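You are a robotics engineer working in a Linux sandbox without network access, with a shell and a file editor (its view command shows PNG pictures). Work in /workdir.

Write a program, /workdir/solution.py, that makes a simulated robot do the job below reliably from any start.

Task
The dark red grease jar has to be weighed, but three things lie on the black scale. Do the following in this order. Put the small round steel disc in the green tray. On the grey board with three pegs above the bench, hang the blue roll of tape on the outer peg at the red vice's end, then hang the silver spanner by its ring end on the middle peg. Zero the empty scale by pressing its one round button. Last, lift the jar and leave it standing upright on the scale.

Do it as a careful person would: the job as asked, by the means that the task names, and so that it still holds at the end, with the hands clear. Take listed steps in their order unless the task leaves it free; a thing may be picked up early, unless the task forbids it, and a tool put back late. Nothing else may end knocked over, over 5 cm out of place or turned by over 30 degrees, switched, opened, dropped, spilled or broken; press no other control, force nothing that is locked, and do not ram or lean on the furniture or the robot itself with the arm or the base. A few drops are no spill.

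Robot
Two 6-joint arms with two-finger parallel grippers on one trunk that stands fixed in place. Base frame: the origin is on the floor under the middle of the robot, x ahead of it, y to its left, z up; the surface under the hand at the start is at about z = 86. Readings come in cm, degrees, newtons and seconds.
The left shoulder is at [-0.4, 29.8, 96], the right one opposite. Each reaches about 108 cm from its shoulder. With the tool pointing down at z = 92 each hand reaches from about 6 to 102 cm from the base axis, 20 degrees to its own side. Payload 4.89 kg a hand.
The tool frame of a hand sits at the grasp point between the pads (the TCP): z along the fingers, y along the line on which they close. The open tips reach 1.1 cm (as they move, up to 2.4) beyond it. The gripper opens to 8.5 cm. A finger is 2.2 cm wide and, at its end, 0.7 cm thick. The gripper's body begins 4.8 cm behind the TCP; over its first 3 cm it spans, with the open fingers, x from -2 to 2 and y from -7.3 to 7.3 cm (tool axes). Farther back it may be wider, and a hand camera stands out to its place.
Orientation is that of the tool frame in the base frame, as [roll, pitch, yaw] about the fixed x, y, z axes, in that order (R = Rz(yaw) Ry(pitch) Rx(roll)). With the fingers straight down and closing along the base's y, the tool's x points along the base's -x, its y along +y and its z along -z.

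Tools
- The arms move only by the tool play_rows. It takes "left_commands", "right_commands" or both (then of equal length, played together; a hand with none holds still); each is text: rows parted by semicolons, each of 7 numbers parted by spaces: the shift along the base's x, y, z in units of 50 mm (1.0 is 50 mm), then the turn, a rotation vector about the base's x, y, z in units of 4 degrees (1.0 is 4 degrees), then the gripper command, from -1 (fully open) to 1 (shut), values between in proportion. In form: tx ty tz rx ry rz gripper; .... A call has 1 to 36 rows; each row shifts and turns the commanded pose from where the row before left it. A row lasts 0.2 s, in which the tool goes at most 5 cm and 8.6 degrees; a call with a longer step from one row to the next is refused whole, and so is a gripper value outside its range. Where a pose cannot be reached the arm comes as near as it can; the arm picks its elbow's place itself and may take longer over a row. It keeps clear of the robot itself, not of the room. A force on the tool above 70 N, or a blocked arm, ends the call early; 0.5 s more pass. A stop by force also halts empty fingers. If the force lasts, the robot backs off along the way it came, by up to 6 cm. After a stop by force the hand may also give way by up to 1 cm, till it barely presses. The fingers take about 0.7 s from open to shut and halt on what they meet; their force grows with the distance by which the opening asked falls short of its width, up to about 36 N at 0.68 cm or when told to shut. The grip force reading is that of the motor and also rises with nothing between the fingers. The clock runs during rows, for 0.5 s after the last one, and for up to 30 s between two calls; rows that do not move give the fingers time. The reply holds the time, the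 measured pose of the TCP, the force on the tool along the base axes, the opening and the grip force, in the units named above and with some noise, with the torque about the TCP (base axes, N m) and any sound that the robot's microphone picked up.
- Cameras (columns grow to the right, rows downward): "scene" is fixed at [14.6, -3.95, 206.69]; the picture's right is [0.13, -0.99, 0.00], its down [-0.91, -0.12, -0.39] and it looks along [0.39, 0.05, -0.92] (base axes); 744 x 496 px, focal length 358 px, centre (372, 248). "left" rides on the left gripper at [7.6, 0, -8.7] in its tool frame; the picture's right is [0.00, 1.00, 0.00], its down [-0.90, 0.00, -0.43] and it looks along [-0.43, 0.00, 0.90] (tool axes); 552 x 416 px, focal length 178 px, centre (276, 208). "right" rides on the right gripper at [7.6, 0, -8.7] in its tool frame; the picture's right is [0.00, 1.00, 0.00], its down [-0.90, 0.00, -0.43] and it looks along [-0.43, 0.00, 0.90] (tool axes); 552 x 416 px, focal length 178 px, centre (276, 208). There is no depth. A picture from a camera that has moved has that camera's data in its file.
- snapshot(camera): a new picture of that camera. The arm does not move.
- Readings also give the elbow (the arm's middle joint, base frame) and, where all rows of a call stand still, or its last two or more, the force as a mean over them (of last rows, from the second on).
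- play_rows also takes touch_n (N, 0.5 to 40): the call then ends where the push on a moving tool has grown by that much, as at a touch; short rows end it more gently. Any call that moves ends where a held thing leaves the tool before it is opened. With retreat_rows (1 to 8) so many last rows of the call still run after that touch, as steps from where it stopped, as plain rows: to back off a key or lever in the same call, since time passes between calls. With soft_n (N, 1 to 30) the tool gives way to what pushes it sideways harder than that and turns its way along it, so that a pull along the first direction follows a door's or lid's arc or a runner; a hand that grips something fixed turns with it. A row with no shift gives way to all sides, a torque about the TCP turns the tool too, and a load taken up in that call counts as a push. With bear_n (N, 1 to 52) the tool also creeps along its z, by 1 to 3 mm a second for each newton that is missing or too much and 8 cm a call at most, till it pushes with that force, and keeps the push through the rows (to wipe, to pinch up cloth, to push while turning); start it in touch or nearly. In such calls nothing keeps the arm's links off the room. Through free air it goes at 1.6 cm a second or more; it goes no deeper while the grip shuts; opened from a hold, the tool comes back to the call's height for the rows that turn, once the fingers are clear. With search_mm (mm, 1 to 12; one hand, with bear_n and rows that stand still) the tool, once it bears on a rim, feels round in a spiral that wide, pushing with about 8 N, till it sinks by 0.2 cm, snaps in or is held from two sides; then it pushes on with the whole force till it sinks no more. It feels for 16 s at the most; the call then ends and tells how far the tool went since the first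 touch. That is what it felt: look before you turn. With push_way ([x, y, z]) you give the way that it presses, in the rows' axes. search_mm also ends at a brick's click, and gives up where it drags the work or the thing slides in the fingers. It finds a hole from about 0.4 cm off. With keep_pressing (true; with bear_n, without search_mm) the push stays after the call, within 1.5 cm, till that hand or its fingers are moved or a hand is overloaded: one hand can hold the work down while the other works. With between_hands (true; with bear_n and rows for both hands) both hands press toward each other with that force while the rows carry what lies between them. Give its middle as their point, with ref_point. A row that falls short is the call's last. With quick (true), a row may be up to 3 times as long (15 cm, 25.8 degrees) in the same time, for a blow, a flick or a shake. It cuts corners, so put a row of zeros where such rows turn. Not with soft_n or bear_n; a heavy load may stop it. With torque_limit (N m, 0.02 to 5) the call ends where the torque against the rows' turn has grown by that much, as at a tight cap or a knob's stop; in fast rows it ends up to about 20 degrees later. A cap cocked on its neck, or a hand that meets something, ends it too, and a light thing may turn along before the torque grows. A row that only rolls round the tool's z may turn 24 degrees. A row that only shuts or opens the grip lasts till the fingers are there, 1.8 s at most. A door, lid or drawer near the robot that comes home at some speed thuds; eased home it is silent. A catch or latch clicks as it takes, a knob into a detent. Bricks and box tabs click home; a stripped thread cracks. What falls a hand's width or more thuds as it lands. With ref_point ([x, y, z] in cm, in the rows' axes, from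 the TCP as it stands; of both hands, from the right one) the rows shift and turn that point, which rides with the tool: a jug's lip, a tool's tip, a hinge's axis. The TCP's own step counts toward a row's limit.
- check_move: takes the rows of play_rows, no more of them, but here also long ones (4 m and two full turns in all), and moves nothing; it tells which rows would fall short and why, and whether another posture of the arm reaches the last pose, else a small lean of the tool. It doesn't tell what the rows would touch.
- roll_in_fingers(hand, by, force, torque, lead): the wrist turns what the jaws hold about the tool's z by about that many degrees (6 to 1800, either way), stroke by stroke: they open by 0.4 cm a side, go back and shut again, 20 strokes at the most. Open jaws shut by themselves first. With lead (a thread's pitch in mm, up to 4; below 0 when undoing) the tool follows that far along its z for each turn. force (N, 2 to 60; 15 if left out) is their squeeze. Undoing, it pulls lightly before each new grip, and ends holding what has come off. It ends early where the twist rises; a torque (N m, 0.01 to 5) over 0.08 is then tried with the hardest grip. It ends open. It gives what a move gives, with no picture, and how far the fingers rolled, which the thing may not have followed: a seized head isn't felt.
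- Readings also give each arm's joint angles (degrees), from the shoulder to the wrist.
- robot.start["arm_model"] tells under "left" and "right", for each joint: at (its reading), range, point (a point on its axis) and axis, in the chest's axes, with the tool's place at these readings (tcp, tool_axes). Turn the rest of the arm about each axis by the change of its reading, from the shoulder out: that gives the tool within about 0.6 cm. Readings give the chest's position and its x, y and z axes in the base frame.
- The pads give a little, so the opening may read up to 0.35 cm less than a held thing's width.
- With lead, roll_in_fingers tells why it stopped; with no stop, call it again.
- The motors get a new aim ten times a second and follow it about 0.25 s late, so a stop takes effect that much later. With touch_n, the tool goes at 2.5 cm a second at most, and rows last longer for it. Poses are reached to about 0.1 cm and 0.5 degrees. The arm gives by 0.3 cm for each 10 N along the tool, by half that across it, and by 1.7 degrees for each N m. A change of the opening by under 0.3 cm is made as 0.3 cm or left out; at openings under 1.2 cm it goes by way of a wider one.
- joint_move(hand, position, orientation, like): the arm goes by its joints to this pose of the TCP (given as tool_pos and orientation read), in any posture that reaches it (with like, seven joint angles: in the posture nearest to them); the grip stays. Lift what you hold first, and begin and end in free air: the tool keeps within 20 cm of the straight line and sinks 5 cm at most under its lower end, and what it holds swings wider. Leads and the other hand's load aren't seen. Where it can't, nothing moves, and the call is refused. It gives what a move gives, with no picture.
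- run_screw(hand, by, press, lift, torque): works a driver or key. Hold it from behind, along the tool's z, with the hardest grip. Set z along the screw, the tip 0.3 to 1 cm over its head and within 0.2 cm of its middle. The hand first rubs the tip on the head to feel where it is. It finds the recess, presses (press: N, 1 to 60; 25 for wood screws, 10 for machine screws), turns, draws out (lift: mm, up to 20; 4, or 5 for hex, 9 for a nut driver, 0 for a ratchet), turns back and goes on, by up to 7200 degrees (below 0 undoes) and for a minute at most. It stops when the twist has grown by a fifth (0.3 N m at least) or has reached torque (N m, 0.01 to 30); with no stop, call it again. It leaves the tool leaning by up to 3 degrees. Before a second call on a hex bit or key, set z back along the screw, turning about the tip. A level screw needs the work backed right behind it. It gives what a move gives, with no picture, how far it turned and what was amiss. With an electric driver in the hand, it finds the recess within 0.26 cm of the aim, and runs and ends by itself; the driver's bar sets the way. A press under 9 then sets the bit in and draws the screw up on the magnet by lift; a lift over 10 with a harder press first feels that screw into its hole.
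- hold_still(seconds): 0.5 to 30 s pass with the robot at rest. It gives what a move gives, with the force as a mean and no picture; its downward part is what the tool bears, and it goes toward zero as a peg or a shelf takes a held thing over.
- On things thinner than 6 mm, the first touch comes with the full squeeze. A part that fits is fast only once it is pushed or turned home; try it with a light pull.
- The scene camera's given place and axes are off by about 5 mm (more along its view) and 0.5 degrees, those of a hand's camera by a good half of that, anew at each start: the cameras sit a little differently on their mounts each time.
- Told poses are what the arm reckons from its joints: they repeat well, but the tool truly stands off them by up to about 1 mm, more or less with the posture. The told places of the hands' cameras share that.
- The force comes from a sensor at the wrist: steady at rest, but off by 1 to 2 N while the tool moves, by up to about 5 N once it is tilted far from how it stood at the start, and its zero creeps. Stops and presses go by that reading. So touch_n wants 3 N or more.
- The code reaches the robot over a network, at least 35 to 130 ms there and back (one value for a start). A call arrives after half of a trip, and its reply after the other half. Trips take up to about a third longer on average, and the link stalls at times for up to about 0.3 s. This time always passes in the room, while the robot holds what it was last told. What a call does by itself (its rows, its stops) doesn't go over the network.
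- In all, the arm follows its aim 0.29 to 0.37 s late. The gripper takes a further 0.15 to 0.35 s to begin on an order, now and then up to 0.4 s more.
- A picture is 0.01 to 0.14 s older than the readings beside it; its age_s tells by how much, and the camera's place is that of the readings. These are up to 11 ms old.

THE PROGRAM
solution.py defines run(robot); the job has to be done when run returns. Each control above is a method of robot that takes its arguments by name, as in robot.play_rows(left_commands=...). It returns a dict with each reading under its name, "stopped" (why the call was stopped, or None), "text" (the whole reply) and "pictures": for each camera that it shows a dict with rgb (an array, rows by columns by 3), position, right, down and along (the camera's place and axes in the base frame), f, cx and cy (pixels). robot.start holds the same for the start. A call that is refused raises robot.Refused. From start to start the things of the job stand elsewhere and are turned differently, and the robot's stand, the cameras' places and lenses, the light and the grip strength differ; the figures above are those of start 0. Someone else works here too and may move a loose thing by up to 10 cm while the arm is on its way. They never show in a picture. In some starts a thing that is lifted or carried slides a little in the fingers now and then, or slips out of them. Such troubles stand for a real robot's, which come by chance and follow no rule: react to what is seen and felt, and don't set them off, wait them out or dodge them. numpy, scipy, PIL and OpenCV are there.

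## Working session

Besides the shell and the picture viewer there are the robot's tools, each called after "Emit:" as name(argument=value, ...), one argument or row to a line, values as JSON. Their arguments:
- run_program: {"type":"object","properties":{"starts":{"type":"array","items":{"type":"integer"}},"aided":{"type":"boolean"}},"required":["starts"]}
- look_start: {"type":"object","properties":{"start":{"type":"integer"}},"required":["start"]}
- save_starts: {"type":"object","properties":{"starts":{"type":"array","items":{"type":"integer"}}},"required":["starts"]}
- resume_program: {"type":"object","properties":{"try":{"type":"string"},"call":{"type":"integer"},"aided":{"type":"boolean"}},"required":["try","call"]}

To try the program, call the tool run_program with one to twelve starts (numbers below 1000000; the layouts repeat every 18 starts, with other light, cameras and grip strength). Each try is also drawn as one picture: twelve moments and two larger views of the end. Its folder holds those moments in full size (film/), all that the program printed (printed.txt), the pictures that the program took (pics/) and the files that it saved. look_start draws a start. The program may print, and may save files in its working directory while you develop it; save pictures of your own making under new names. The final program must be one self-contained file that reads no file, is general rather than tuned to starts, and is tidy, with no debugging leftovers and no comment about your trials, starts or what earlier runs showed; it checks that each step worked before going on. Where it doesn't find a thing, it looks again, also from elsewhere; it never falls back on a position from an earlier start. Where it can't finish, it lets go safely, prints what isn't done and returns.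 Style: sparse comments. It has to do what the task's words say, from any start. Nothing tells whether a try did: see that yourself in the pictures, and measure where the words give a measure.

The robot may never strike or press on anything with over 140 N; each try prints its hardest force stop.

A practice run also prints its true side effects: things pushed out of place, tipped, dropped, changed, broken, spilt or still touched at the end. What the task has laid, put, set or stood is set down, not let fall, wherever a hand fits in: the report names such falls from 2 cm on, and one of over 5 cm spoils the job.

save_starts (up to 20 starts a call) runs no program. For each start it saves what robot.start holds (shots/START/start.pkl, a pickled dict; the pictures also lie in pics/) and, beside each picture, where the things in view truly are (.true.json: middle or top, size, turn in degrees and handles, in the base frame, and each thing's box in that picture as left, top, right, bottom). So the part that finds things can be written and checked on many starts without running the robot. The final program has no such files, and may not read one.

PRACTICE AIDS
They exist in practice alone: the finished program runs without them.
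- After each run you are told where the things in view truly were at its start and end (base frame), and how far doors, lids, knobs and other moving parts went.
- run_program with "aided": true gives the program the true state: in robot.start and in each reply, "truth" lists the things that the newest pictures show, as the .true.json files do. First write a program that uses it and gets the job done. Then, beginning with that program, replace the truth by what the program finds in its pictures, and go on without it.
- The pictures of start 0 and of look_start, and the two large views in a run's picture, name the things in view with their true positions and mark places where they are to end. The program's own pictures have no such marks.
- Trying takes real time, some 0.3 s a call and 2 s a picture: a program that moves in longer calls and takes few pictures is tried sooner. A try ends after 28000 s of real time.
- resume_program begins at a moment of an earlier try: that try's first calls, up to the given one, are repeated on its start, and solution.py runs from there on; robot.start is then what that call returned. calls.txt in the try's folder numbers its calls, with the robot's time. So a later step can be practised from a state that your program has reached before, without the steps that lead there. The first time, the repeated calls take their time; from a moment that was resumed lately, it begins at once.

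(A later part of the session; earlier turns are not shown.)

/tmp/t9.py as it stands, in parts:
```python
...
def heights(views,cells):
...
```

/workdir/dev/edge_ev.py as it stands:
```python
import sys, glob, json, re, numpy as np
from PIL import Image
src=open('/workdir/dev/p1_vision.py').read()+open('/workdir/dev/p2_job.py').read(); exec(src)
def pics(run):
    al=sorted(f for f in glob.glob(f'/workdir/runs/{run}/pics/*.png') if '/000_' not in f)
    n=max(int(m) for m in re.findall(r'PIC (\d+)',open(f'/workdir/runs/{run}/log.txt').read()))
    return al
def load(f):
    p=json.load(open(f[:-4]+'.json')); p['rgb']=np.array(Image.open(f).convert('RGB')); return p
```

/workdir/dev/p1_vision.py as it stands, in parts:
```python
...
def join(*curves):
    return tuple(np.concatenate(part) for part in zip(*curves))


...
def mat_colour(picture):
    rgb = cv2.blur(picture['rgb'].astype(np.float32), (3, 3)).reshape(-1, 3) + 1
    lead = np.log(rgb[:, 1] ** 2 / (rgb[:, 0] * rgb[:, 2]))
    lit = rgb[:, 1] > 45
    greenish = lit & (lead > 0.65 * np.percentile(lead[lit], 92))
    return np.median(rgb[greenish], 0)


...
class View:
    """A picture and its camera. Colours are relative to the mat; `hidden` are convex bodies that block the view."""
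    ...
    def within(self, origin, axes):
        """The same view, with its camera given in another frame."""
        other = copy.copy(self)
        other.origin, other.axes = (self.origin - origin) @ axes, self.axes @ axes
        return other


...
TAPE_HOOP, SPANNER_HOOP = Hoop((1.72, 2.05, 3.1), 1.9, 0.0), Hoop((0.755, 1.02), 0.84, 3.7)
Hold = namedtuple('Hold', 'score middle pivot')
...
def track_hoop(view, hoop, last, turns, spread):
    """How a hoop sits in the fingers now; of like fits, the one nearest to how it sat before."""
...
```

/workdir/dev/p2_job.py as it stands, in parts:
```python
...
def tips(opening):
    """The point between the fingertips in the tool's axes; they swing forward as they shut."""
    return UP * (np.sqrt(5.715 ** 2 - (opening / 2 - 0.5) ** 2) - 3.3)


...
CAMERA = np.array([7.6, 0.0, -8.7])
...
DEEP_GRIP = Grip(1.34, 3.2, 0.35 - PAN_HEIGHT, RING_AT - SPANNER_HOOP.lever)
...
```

```bash
cd /workdir; grep -v "out of reach" runs/035_start217/log.txt | awk '$1>=16' | cut -c1-200 | head -90; python - <<'E'
import numpy as np
h=np.load('/workdir/runs/035_start217/heights.npy')
print('    ',' '.join('%3d'%y for y in range(-52,53,3)))
for i,x in enumerate(range(8,113)):
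    if x>=60 and x%2==0: print('%3d:'%x,' '.join('%3d'%h[i,j] if h[i,j] else '  .' for j in range(0,105,3)))
E
grep -h -A0 -o '"name": "[^"]*", "centre": [^}]*' shots/1/pics/*.true.json | cut -c1-170 | sort -u | head -60
```

```text
 16 378.9 PIC 5 right
 16 378.9 spot scale -> [0.79 (42.26 -4.52) -0.10 86.00] 
 16 378.9 note scale [0.79 (42.26 -4.52) -0.10 86.00] -> None 
 17 380.1 move [43.06 -4.06 92.80] -> False pos [50.57 -4.08 110.07] sp 0 li 0 F [ 0.1  0.  -0.7] op 8.49
 18 384.3 move [87.70 4.00 92.80] -> False pos [87.26 3.97 111.74] sp 0 li 25 F [-0.8 -0.2 -1.8] op 8.49
 19 386.3 move [87.70 4.00 88.26] -> False pos [87.37 4.10 107.11] sp 0 li 25 F [-0.9 -0.4 -1.7] op 8.49
 20 386.3 PIC 6 right
 20 386.3 spot spanner -> [0.44 (88.50 18.95) -89.50 86.00] 
 21 388.5 move [87.79 4.07 91.55] -> False pos [87.39 4.10 110.47] sp 0 li 25 F [-1.  -0.6 -1.6] op 8.49
 22 390.1 move [88.50 18.95 91.55] -> False pos [84.56 14.84 110.06] sp -0 li 35 F [-0.8 -0.9 -1.8] op 8.49
 23 390.1 PIC 7 right
 23 390.1 spot spanner -> [0.40 (86.76 31.43) -89.84 86.00] 
 24 390.1 PIC 8 scene
 24 390.1 match [0.52 (66.60 8.17) 121.35 86.00]
 24 390.1 match [0.52 (66.69 7.88) 121.52 87.80]
 25 394.1 move [88.19 14.90 92.85] -> False pos [84.47 14.75 110.57] sp -0 li 35 F [-1.1 -0.4 -2.1] op 8.49
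 26 396.2 move [66.60 8.17 92.85] -> False pos [69.47 8.12 111.54] sp 0 li 15 F [-0.2 -0.1 -1.4] op 8.49
 27 397.5 move [66.60 8.17 86.00] -> False pos [69.42 8.24 104.75] sp 0 li 15 F [-0.2 -0.1 -1. ] op 8.51
 28 397.5 PIC 9 right
 28 397.5 spot spanner -> [0.34 (75.33 20.80) 86.89 86.00] 
 29 400.4 move [66.52 8.33 93.21] -> False pos [69.39 8.29 111.88] sp 0 li 15 F [-0.6 -0.6 -1.7] op 8.49
 30 402.7 move [87.70 8.00 93.21] -> False pos [83.12 8.05 111.51] sp 0 li 38 F [-1.4 -0.4 -2.3] op 8.49
 31 402.7 PIC 10 right
 31 402.7 spot spanner -> [0.40 (89.07 19.45) -89.69 86.00] 
 32 405.6 move [72.78 8.00 93.22] -> False pos [75.59 7.93 111.91] sp 0 li 15 F [-0.5  0.1 -0.9] op 8.51
 33 406.6 move [72.78 8.00 92.79] -> False pos [75.67 8.00 111.46] sp 0 li 15 F [-0.5 -0.6 -1.2] op 8.49
 34 406.6 PIC 11 right
 34 406.6 spot spanner -> [0.52 (75.36 19.25) -91.09 86.00] 
 35 409.3 move [75.36 19.25 92.80] -> False pos [70.64 19.28 111.18] sp 0 li 38 F [-1.1 -0.7 -2.4] op 8.49
 36 410.6 move [75.36 19.25 86.00] -> False pos [70.73 19.26 104.32] sp 0 li 38 F [-1.1 -0.4 -1.8] op 8.49
 37 410.6 PIC 12 right
 37 410.6 spot spanner -> [0.39 (75.33 32.31) 89.33 86.00] 
 38 413.2 move [75.39 19.27 93.01] -> False pos [70.72 19.27 111.21] sp 0 li 38 F [-1.5 -0.6 -2.2] op 8.49
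 39 415.9 move [87.70 -12.00 93.01] -> False pos [90.44 -12.01 111.71] sp 0 li 15 F [-0.4  0.  -1. ] op 8.51
 40 417.2 move [87.70 -12.00 86.00] -> False pos [90.66 -11.99 104.71] sp 0 li 15 F [-0.8  0.2 -1.1] op 8.51
 41 417.2 PIC 13 right
 41 417.2 spot spanner -> [0.30 (91.12 -25.49) -70.72 86.00] 
 42 420.1 move [72.78 -12.00 86.04] -> False pos [80.45 -12.04 103.31] sp 0 li 0 F [-0.1 -0.2 -0.5] op 8.49
 43 420.1 PIC 14 right
 43 420.1 spot spanner -> [0.26 (64.74 -11.23) 82.50 86.00] 
 44 422.6 move [72.88 -12.01 93.22] -> False pos [80.38 -12.02 110.54] sp 0 li 0 F [-0.1  0.  -1.2] op 8.51
 45 425.0 move [87.70 28.00 93.22] -> False pos [81.70 7.90 111.88] sp 0 li 19 F [-0.9 -0.5 -1.5] op 8.49
 46 426.0 move [87.70 28.00 86.00] -> False pos [81.71 9.10 111.42] sp 0 li 20 F [-0.4 -0.4 -1.4] op 8.49
 47 426.0 PIC 15 right
 47 426.0 spot spanner -> [0.44 (75.07 20.98) -90.38 86.00] 
 48 428.1 move [80.62 9.22 92.92] -> False pos [81.57 9.13 111.72] sp 0 li 20 F [-0.3  0.2 -1.6] op 8.49
 49 429.8 move [75.07 20.98 92.92] -> False pos [70.54 21.03 111.31] sp 0 li 38 F [-1.  -1.1 -3.1] op 8.49
 50 431.1 move [75.07 20.98 86.00] -> False pos [70.37 21.06 104.31] sp 0 li 38 F [-0.8 -0.6 -2.5] op 8.49
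 51 431.1 PIC 16 right
 51 431.1 spot spanner -> [0.43 (74.35 30.94) 88.50 86.00] 
 52 433.4 move [74.35 30.94 86.01] -> False pos [69.65 30.95 104.28] sp 0 li 38 F [-0.6 -0.7 -2.2] op 8.51
 53 433.4 PIC 17 right
 53 433.4 spot spanner -> [0.42 (84.35 40.03) 2.31 86.00] 
 54 435.3 move [72.78 28.00 86.00] -> False pos [68.17 28.02 104.33] sp 0 li 38 F [-0.8 -0.1 -1.6] op 8.49
 55 435.3 PIC 18 right
 55 435.3 spot spanner -> [0.42 (84.07 34.60) -155.38 86.00] 
 56 437.2 move [72.90 28.20 88.22] -> False pos [68.20 28.16 106.54] sp 0 li 38 F [-1.4 -0.5 -2.8] op 8.49
 57 438.5 move [84.07 34.60 88.22] -> False pos [71.31 29.78 106.58] sp 0 li 38 F [-1.  -0.5 -2.2] op 8.51
 58 439.6 move [84.07 34.60 87.22] -> False pos [71.40 29.87 106.48] sp 0 li 38 F [-1.6 -0.5 -2.2] op 8.49
 59 439.6 PIC 19 right
 59 439.6 spot spanner -> [0.43 (90.19 38.26) 28.19 86.00] 
 60 441.3 move [90.19 38.26 88.22] -> False pos [71.46 29.79 106.51] sp 0 li 38 F [-1.3 -0.8 -2.3] op 8.49
 61 442.2 move [90.19 38.26 86.55] -> False pos [71.55 29.86 106.40] sp 0 li 38 F [-1.9 -0.3 -2. ] op 8.49
 62 442.2 PIC 20 right
 62 442.2 spot spanner -> [0.42 (101.33 36.57) 94.41 86.00] 
 63 445.9 move [57.85 8.00 88.11] -> False pos [65.42 7.98 105.51] sp 0 li 0 F [ 0.1  0.4 -1. ] op 8.49
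 64 446.8 move [57.85 8.00 86.00] -> False pos [65.45 8.00 103.20] sp 0 li 0 F [-0.2  0.1 -0.4] op 8.51
 65 446.8 PIC 21 right
 65 446.8 spot spanner -> [0.25 (55.49 -0.51) 89.45 86.00] 
 66 449.9 move [57.85 -12.00 86.00] -> False pos [65.49 -12.00 103.30] sp 0 li 0 F [ 0.4  0.2 -0.4] op 8.49
 67 449.9 PIC 22 right
 67 449.9 spot spanner -> [0.35 (50.41 -4.40) 92.32 87.80] 
 68 452.6 move [57.86 -11.95 93.21] -> False pos [65.46 -11.95 110.57] sp 0 li 0 F [-0.4  0.1 -0.9] op 8.51
 69 455.4 move [87.70 -32.00 93.21] -> False pos [90.54 -31.99 111.88] sp 0 li 15 F [-0.9 -0.1 -0.9] op 8.51
 70 456.3 move [87.70 -32.00 92.79] -> False pos [90.60 -32.05 111.44] sp 0 li 15 F [-0.8  0.2 -1. ] op 8.49
 71 456.3 PIC 23 right
 71 456.3 spot spanner -> [0.48 (87.42 -47.14) -177.30 86.00] 
 72 458.7 move [87.42 -47.14 92.79] -> False pos [90.25 -47.13 111.51] sp 0 li 15 F [-0.4 -0.1 -1.2] op 8.51
 73 458.7 PIC 24 right
 73 458.7 spot spanner -> [0.55 (86.51 -36.89) 177.65 86.00] 
 74 460.9 move [86.51 -36.89 92.83] -> False pos [89.45 -36.89 111.42] sp 0 li 15 F [-0.3  0.1 -0.8] op 8.49
 75 460.9 PIC 25 right
 75 460.9 spot spanner -> [0.51 (85.44 -44.26) -175.81 86.00] 
 76 466.5 move [57.85 28.00 92.79] -> False pos [61.30 26.22 111.42] sp 0 li 15 F [-0.4 -0.3 -1.5] op 8.49
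 77 467.8 move [57.85 28.00 86.00] -> False pos [60.74 27.89 104.65] sp 0 li 15 F [-0.8 -0.3 -1.1] op 8.49
 78 467.8 PIC 26 right
 78 467.8 spot spanner -> [0.29 (70.11 24.56) 91.08 86.00] 
 79 470.6 move [57.88 27.95 94.02] -> False pos [60.67 27.86 108.82] sp 0 li 15 F [-1.3 -0.6 -1.5] op 8.49
 80 474.6 move [72.78 -32.00 94.02] -> False pos [80.35 -31.95 111.30] sp 0 li 0 F [ 0.   0.4 -0.5] op 8.51
 81 474.6 PIC 27 right
     -52 -49 -46 -43 -40 -37 -34 -31 -28 -25 -22 -19 -16 -13 -10  -7  -4  -1   2   5   8  11  14  17  20  23  26  29  32  35  38  41  44  47  50
 60:   .   .   .   .  23  11  11  11   .   .   .   .   .   .   .   .   .   .   .   .   .   .   .   .   .   .   .   .   .   .   .   .   .   .   .
 62:   .   .   .   .   4   8   8   8   .   .   .   .   .   .   .   .   .   .   .   .   .   .   .   .   .   .   .   .   .   .   .   .   .   .   .
 64:   .   .   .   .   3   5   5   5   .   .   .   .   .   .   .   .   .   .   .   .   .   .   .   .   .   .   .   .   .   .   .   .   .   .   .
 66:   .   .   .   .   1   2   2   .   .   .   .   .   .   .   .   .   .   .   .   .   .   .   .   .   .   .   .   .   .   .   .   .   .   .   .
 68:   .   .   .   .   .   .   .   .   .   .   .   .   .   .   .   .   .   .   .   .   .   .   .   .   .   .   .   .   6   6   6   4   .   .   .
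 70:   .   .   .   .   .   .   .   .   .   .   .   .   .   .   .   .   .   .   .   .   .   .   .   .   .   .   1   2   4   4   4   3   .   .   .
 72:   .   .   .   .   .   .   .   .   .   .   .   .   .   .   .   .   .  13   9   6   .   .   .   .   .   .   .   .   .   .   .   .   .   .   .
 74:   .   .   .   .   .   .   .   .   .   .   .   .   .   .   .   .   .  20  10   6   .   .   .   .   .   .   .   .   .   .   .   .   .   .   .
 76:   .   .   .   .   .   .   .   .   .   .   .   .   .   .   .   .  10  18  18  23   3   .  19  23  15  15  14  16  17   9   8  14   .   .   .
 78:   .   .   .   .   .   .   .   .   .   .   .   .   .   .   .   .   7  13  18  20   3   9  23  12  13  13  13  15  12  11   7  13  12  16   .
 80:   .   .   .   .  23  23  23  23   .   .   .   .   .   .   .   .   .  13   9  14   .  21  21   3  11  11  12  10   9  10   6   4   8   6   8
 82:   .   .   .   .  23  23  23  23   .   .   .   .   .   .   .   .   .   6   9   5   .  18  18  10  10  10  11  14  12   8   5   3   .   .   4
 84:   .   .   .   .  23  23  23  20   .   .   .   .   .   .   .   .   .   4   4   4   .  14   8   8   8   8  11  12  10  11  12   3   .   .   .
 86:   .   .   .   .  23  23  18  17   .   .   .   .   .   .   .   .   .   .   1   .   .  10   6   6   6   6  10  10   8  10  11   6   .   .   1
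 88:   .   .   .   .  23  23  15   3   .   .   .   .   .   .   .   .   .   .   .   .   .   3   5   5   5   5   8   8   6   8   9   3   .   .   .
 90:   .   .   .   .  23  23   .  12   .   .   .   .   .   .   .   .   .   .   .   .   .   3   .   3   3   4   5   5   4   4   4   2   .  23   .
 92:   .   .   .   .  23  11   9   8   .   .   .   .   .   .   .   .   .   .   .   .   .   .   .   .   .   .   .   .   .   .   .   .   .  23  23
 94:   .   .   .   .  23   7   6   6   .   .   .   .   .   .   .   .   .   .   .   .   .   .   .   .   .   .   .   .   .   .   .   .   .  23  23
 96:   .   .   .   .  23   3   3   3   .   .   .   .   .   .   .   .   .   .   .   .   .   .   .   .   .   .   .   .   .   .   .   .   .  23  23
 98:   .   .   .   .   .   .   .   .   .   .   .   .   .   .   .   .   .   .   .   .   .   .   .   .   .   .   .   .   .   .   .   .   .  13  13
100:   .   .   .   .   .   .   .   .   .   .   .   .   .   .   .   .   .   .   .   .   .   .   .   .   .   .   .   .   .   .   .   .   .   .   7
102:   .   .   .   .   .  23   .   .   .   .   .   .   .   .   .   .   .   .   .   .   .   .   .   .   .   .   .   .   .   .   .   .   .   .   7
104:   .   .   .   .   .   .   .   .   .   .   .   .   .   .   .   .   .   .   .   .   .   .   .   .   .   .   .   .   .   .   .   .   .   .   .
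106:   .   .   .   .   .   .   .   .   .   .   .   .   .   .   .   .   .   .   .   .   .   .   .   .   .   .   .   .   .   .   .   .   .   .   .
108:   .   .   .   .   .   .   .   .   .   .   .   .   .   .   .   .   .   .   .   .   .   .   .   .   .   .   .   .   .   .   .   .   .   .   .
110:   .   .   .   .   .   .   .   .   .   .   .   .   .   .   .   .   .   .   .   .   .   .   .   .   .   .   .   .   .   .   .   .   .   .   .
112:   .   .   .   .   .   .   .   .   .   .   .   .   .   .   .   .   .   .   .   .   .   .   .   .   .   .   .   .   .   .   .   .   .   .   .
"name": "grease jar", "centre": [44.5, 17.6, 93.5], "size": [10.0, 10.0, 15.0], "yaw": 152.0, "tilt": 0, "foot_top_z": [86.0, 101.0], "box": [275, 157, 307, 196]
"name": "grease jar", "centre": [44.5, 17.6, 93.5], "size": [10.0, 10.0, 15.0], "yaw": 152.0, "tilt": 0, "foot_top_z": [86.0, 101.0], "box": [305, 119, 352, 175]
"name": "grease jar", "centre": [44.5, 17.6, 93.5], "size": [10.0, 10.0, 15.0], "yaw": 152.0, "tilt": 0, "foot_top_z": [86.0, 101.0], "box": [363, 167, 414, 206]
"name": "green pass tray", "centre": [64.6, -18.9, 87.5], "size": [11.0, 10.0, 3.0], "yaw": 165.0, "tilt": 0, "foot_top_z": [86.0, 89.0], "box": [179, 207, 209, 239]
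"name": "green pass tray", "centre": [64.6, -18.9, 87.5], "size": [11.0, 10.0, 3.0], "yaw": 165.0, "tilt": 0, "foot_top_z": [86.0, 89.0], "box": [259, 215, 291, 246]
"name": "green pass tray", "centre": [64.6, -18.9, 87.5], "size": [11.0, 10.0, 3.0], "yaw": 165.0, "tilt": 0, "foot_top_z": [86.0, 89.0], "box": [295, 301, 360, 366]
"name": "insulating tape", "centre": [41.3, -0.5, 88.7], "size": [6.2, 6.2, 1.9], "yaw": -90.0, "tilt": 0, "foot_top_z": [87.8, 89.7], "box": [225, 154, 245, 174]
"name": "insulating tape", "centre": [41.3, -0.5, 88.7], "size": [6.2, 6.2, 1.9], "yaw": -90.0, "tilt": 0, "foot_top_z": [87.8, 89.7], "box": [264, 197, 293, 225]
"name": "insulating tape", "centre": [41.3, -0.5, 88.7], "size": [6.2, 6.2, 1.9], "yaw": -90.0, "tilt": 0, "foot_top_z": [87.8, 89.7], "box": [320, 163, 340, 184]
"name": "parts scale tare button", "centre": [34.4, -10.0, 87.9], "handles": [[34.4, -10.0, 88.1]], "moves": "slides", "axis": [0.0, 0.0, -1.0], "now": -0.0, "shut_open":
"name": "spanner", "centre": [51.3, -3.0, 88.2], "size": [17.4, 3.0, 0.9], "yaw": -79.0, "tilt": 1, "foot_top_z": [87.6, 88.7], "handles": [[51.2, -3.1, 88.2]], "box": [2
"name": "steel setting disc", "centre": [39.5, -7.2, 88.3], "size": [3.2, 3.2, 1.0], "yaw": 180.0, "tilt": 0, "foot_top_z": [87.8, 88.8], "box": [209, 153, 219, 164]
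"name": "steel setting disc", "centre": [39.5, -7.2, 88.3], "size": [3.2, 3.2, 1.0], "yaw": 180.0, "tilt": 0, "foot_top_z": [87.8, 88.8], "box": [250, 226, 264, 240]
"name": "steel setting disc", "centre": [39.5, -7.2, 88.3], "size": [3.2, 3.2, 1.0], "yaw": 180.0, "tilt": 0, "foot_top_z": [87.8, 88.8], "box": [305, 163, 315, 173]
--
```

```bash
cd /workdir; grep "TEXT" runs/035_start217/log.txt | grep -v "TEXT None" | cut -c1-330; awk '$1>=44 && $1<=46' runs/035_start217/log.txt | cut -c1-330; awk '$1>=80' runs/035_start217/log.txt | grep -v "PIC\|spot" | cut -c1-260; ls runs/035_start217/pics | tail -4
```

```text
 44 422.6 move [72.88 -12.01 93.22] -> False pos [80.38 -12.02 110.54] sp 0 li 0 F [-0.1  0.  -1.2] op 8.51
 45 425.0 TEXT None ['right hand out of reach, approached as far as the arm can: row 8 (row 8: joint 3 at its end (1 is at the shoulder); short by 3.0 cm and 2.0 degrees)']
 45 425.0 move [87.70 28.00 93.22] -> False pos [81.70 7.90 111.88] sp 0 li 19 F [-0.9 -0.5 -1.5] op 8.49
 46 426.0 TEXT None ['right hand out of reach, approached as far as the arm can: row 1 (row 1: joint 3 at its end (1 is at the shoulder); short by 1.2 cm and 1.0 degrees)']
 46 426.0 move [87.70 28.00 86.00] -> False pos [81.71 9.10 111.42] sp 0 li 20 F [-0.4 -0.4 -1.4] op 8.49
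 80 474.6 move [72.78 -32.00 94.02] -> False pos [80.35 -31.95 111.30] sp 0 li 0 F [ 0.   0.4 -0.5] op 8.51
 82 479.9 move [42.92 8.00 94.01] -> False pos [50.54 7.93 111.26] sp 0 li 0 F [ 0.1  0.3 -0.7] op 8.49
 83 481.6 move [42.92 8.00 86.00] -> False pos [50.55 8.00 103.30] sp 0 li 0 F [-0.6  0.1 -0.1] op 8.49
 85 484.9 move [42.98 7.94 94.02] -> False pos [50.53 7.97 111.33] sp 0 li 0 F [-0.3  0.3 -0.2] op 8.49
 86 488.7 move [57.85 -32.00 94.02] -> False pos [65.43 -31.97 111.32] sp 0 li 0 F [-0.2  0.  -0.5] op 8.49
 88 491.7 move [42.92 -12.00 94.02] -> False pos [50.53 -12.02 111.33] sp 0 li 0 F [ 0.1 -0.1 -1.1] op 8.49
 89 493.2 move [42.92 -12.00 86.00] -> False pos [50.55 -12.00 103.34] sp 0 li 0 F [-0.2 -0.1  0.1] op 8.49
 91 498.2 move [42.92 28.00 86.05] -> False pos [50.61 27.96 103.36] sp 0 li 0 F [-0.1  0.1 -0.3] op 8.49
 93 500.4 move [43.07 28.00 91.12] -> False pos [50.62 27.99 108.39] sp 0 li 0 F [-0.3  0.1 -1.1] op 8.49
 94 505.0 move [42.92 -32.00 91.12] -> False pos [50.55 -31.97 108.39] sp 0 li 0 F [-0.1  0.3 -0.6] op 8.49
 96 509.7 move [28.00 8.00 91.12] -> False pos [35.58 7.97 108.36] sp 0 li 0 F [ 0.6  0.3 -1.1] op 8.49
 97 511.9 move [28.00 8.00 86.00] -> False pos [35.59 8.04 103.33] sp 0 li 0 F [0.2 0.2 0. ] op 8.49
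 99 515.1 move [28.00 -12.00 86.04] -> False pos [35.65 -12.01 103.35] sp 0 li 0 F [ 0.4  0.1 -0.4] op 8.49
101 519.4 move [28.00 28.00 86.06] -> False pos [35.53 28.05 103.37] sp 0 li 0 F [-0.3 -0.1 -0.3] op 8.51
103 524.3 move [28.00 -32.00 86.08] -> False pos [35.66 -32.04 103.33] sp 0 li 0 F [-0.2 -0.1 -0.8] op 8.49
375_scene.json
375_scene.png
376_right.json
376_right.png
```

```bash
cd /workdir; cat > /tmp/e7.py <<'E'
import sys,os; sys.path.insert(0,'/workdir/dev')
from edge_ev import *
from multiprocessing import Pool
d='/workdir/runs/034_start217/pics/'
A=[];b=[]
for n,(c,r) in (('220',(1283-1104,218)),('237',(203,678-416)),('247',(1640-1104,735-416))):
    p=load(d+n+'_right.png'); ray=np.array(p['along'])+np.array(p['right'])*(c-p['cx'])/p['f']+np.array(p['down'])*(r-p['cy'])/p['f']; ray/=np.linalg.norm(ray)
    M=np.eye(3)-np.outer(ray,ray); A.append(M); b.append(M@p['position'])
print('post top',np.linalg.lstsq(np.vstack(A),np.hstack(b),rcond=None)[0])
def one(d):
    al=sorted(glob.glob(d+'/pics/*right.png')); mat=mat_colour(load(al[0])); out=d[-12:]
    for f in al[9:]:
        p=json.load(open(f[:-4]+'.json'))
        if p['position'][2]>139 and 0.5<p['along'][0]<0.66 and int(os.path.basename(f)[:3])>120:
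            p=load(f); cam=np.array([p['right'],p['down'],p['along']]).T; loc=np.array([[0,1,0],[-0.9,0,-0.43],[-0.43,0,0.9]]).T
            R=cam@np.linalg.inv(loc); pos=np.array(p['position'])-R@CAMERA
            h0=Hold(0,tips(1.34)+[3.7,0,DEEP_GRIP.height-0.45],0)
            h=track_hoop(View(p,mat).within(pos,R),SPANNER_HOOP,h0,20,1.2)
            if h.score>0.35: out+=' | %s %.2f d(%.2f %.2f %.2f) %d'%(os.path.basename(f)[:3],h.score,*(h.middle-h0.middle),h.pivot)
    return out
with Pool(2) as P:
    for r in P.map(one,sorted(glob.glob('/workdir/runs/03[34]_*')+glob.glob('/workdir/runs/02[45]_*'))): print(r)
E
python /tmp/e7.py
```

```text
post top [ 81.14357503   0.8409465  106.26371638]
024_start100 | 160 0.75 d(-0.12 0.00 0.17) 0 | 162 0.69 d(-0.10 0.00 0.14) 0
024_start101 | 150 0.76 d(-0.15 -0.17 0.58) 4 | 152 0.71 d(-0.15 -0.17 0.58) 4
024_start102 | 148 0.77 d(-0.03 0.26 -0.14) 4 | 150 0.69 d(-0.08 0.26 -0.04) 4
024_start103 | 146 0.79 d(-0.13 -0.07 0.08) 4 | 148 0.70 d(-0.13 -0.07 0.08) 4
024_start104 | 179 0.68 d(-0.25 0.22 -0.25) 8 | 182 0.66 d(-0.25 0.22 -0.25) 8
024_start105 | 150 0.77 d(0.24 0.00 -0.43) 0 | 152 0.68 d(0.30 0.00 -0.57) 4
024_start106 | 164 0.78 d(0.00 0.10 -0.07) 0 | 166 0.72 d(0.00 0.10 -0.05) 0
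024_start107 | 143 0.75 d(0.00 -0.12 0.29) 0 | 145 0.65 d(0.00 -0.12 0.29) 0
024_start108 | 153 0.77 d(0.04 0.00 -0.19) 4 | 155 0.70 d(-0.39 0.00 -0.11) 4 | 157 0.70 d(-0.39 0.00 -0.11) 4
024_start109 | 143 0.65 d(-0.80 0.05 0.42) 8 | 145 0.64 d(-0.78 0.05 0.37) 8
025_start109
025_start110 | 144 0.76 d(-0.23 0.02 0.58) 4 | 146 0.69 d(-0.23 0.02 0.58) 4
025_start111 | 145 0.78 d(-0.13 0.05 0.41) 4 | 147 0.72 d(-0.11 0.05 0.37) 4
025_start112 | 147 0.72 d(-0.18 0.02 0.65) 4 | 149 0.64 d(-0.15 0.00 0.61) 4
025_start113 | 156 0.76 d(-0.08 -0.05 0.34) 4 | 158 0.71 d(-0.06 -0.02 0.29) 4
025_start114 | 147 0.78 d(-0.23 0.14 0.22) 4 | 149 0.71 d(-0.20 0.14 0.20) 4
025_start115 | 145 0.76 d(-0.37 0.22 0.27) 4 | 147 0.73 d(-0.37 0.19 0.25) 4
025_start116 | 147 0.77 d(-0.63 0.19 0.85) 4 | 149 0.69 d(-0.59 0.17 0.75) 4
025_start117 | 143 0.79 d(-0.24 0.05 0.43) 0 | 145 0.72 d(-0.13 0.05 0.22) 4
025_start118 | 149 0.74 d(-0.11 0.24 0.53) 4 | 151 0.69 d(-0.19 0.26 0.72) 0
025_start119 | 151 0.74 d(-0.15 0.10 0.49) 4 | 153 0.71 d(-0.25 0.10 0.23) 8 | 156 0.69 d(-0.35 0.10 0.41) 4
025_start127 | 143 0.76 d(0.09 0.26 -0.14) 4 | 145 0.69 d(0.11 0.26 -0.19) 4
033_start200 | 144 0.77 d(-0.01 0.17 0.17) 4 | 146 0.69 d(-0.01 0.17 0.20) 4
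033_start201 | 144 0.75 d(0.14 0.10 0.02) 0 | 146 0.67 d(0.28 0.10 -0.23) 4
033_start202 | 159 0.77 d(-0.14 0.05 0.22) 0 | 161 0.67 d(-0.08 0.05 0.10) 4
033_start203 | 147 0.78 d(-0.01 0.00 0.10) 4 | 149 0.73 d(-0.01 0.00 0.10) 4
033_start204 | 146 0.73 d(-0.25 0.02 0.65) 4 | 148 0.68 d(-0.23 0.02 0.61) 4
033_start205 | 148 0.75 d(-0.10 0.14 0.41) 0 | 151 0.72 d(-0.05 0.14 0.34) 0
033_start206 | 215 0.78 d(-0.18 0.00 -0.26) 4 | 217 0.73 d(-0.15 0.00 -0.31) 4
033_start207 | 146 0.76 d(-0.14 -0.12 0.41) 0 | 149 0.72 d(-0.12 -0.12 0.34) 0
033_start208 | 170 0.72 d(0.10 -0.17 -0.14) 0 | 172 0.66 d(-0.18 -0.17 -0.23) 4 | 174 0.67 d(-0.15 -0.17 -0.28) 4
033_start209 | 152 0.79 d(-0.15 0.24 -0.28) 4 | 154 0.71 d(-0.15 0.24 -0.28) 4
033_start210 | 149 0.78 d(0.00 0.14 0.14) 0 | 151 0.73 d(0.00 0.14 0.17) 0
033_start211
034_start211 | 182 0.75 d(-0.06 0.38 -0.55) 4 | 184 0.69 d(-0.06 0.38 -0.55) 4
034_start212 | 144 0.78 d(0.21 -0.05 -0.45) 4 | 146 0.68 d(0.21 -0.05 -0.45) 4
034_start213 | 172 0.79 d(0.11 0.02 -0.09) 4 | 174 0.73 d(0.11 0.02 -0.09) 4
034_start214 | 148 0.78 d(-0.11 0.17 0.01) 4 | 150 0.72 d(-0.11 0.17 0.03) 4
034_start215 | 144 0.77 d(-0.10 -0.24 0.19) 0 | 146 0.71 d(-0.07 -0.24 0.17) 0
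034_start216 | 194 0.78 d(-0.18 0.12 0.17) 4 | 196 0.71 d(-0.15 0.12 0.15) 4
034_start217 | 202 0.78 d(0.04 -0.07 -0.47) 4
034_start218 | 145 0.77 d(-0.02 0.02 0.14) 0 | 147 0.70 d(0.00 0.02 0.10) 0
034_start219 | 144 0.79 d(-0.23 -0.17 0.09) 8
034_start220 | 147 0.77 d(0.10 -0.12 -0.26) 0 | 149 0.74 d(0.18 -0.10 -0.43) 4
034_start221 | 147 0.77 d(0.02 -0.10 0.07) 0 | 149 0.69 d(0.13 -0.10 -0.14) 4
034_start229 | 149 0.75 d(-0.15 -0.22 0.49) 4 | 151 0.68 d(-0.15 -0.22 0.49) 4
```

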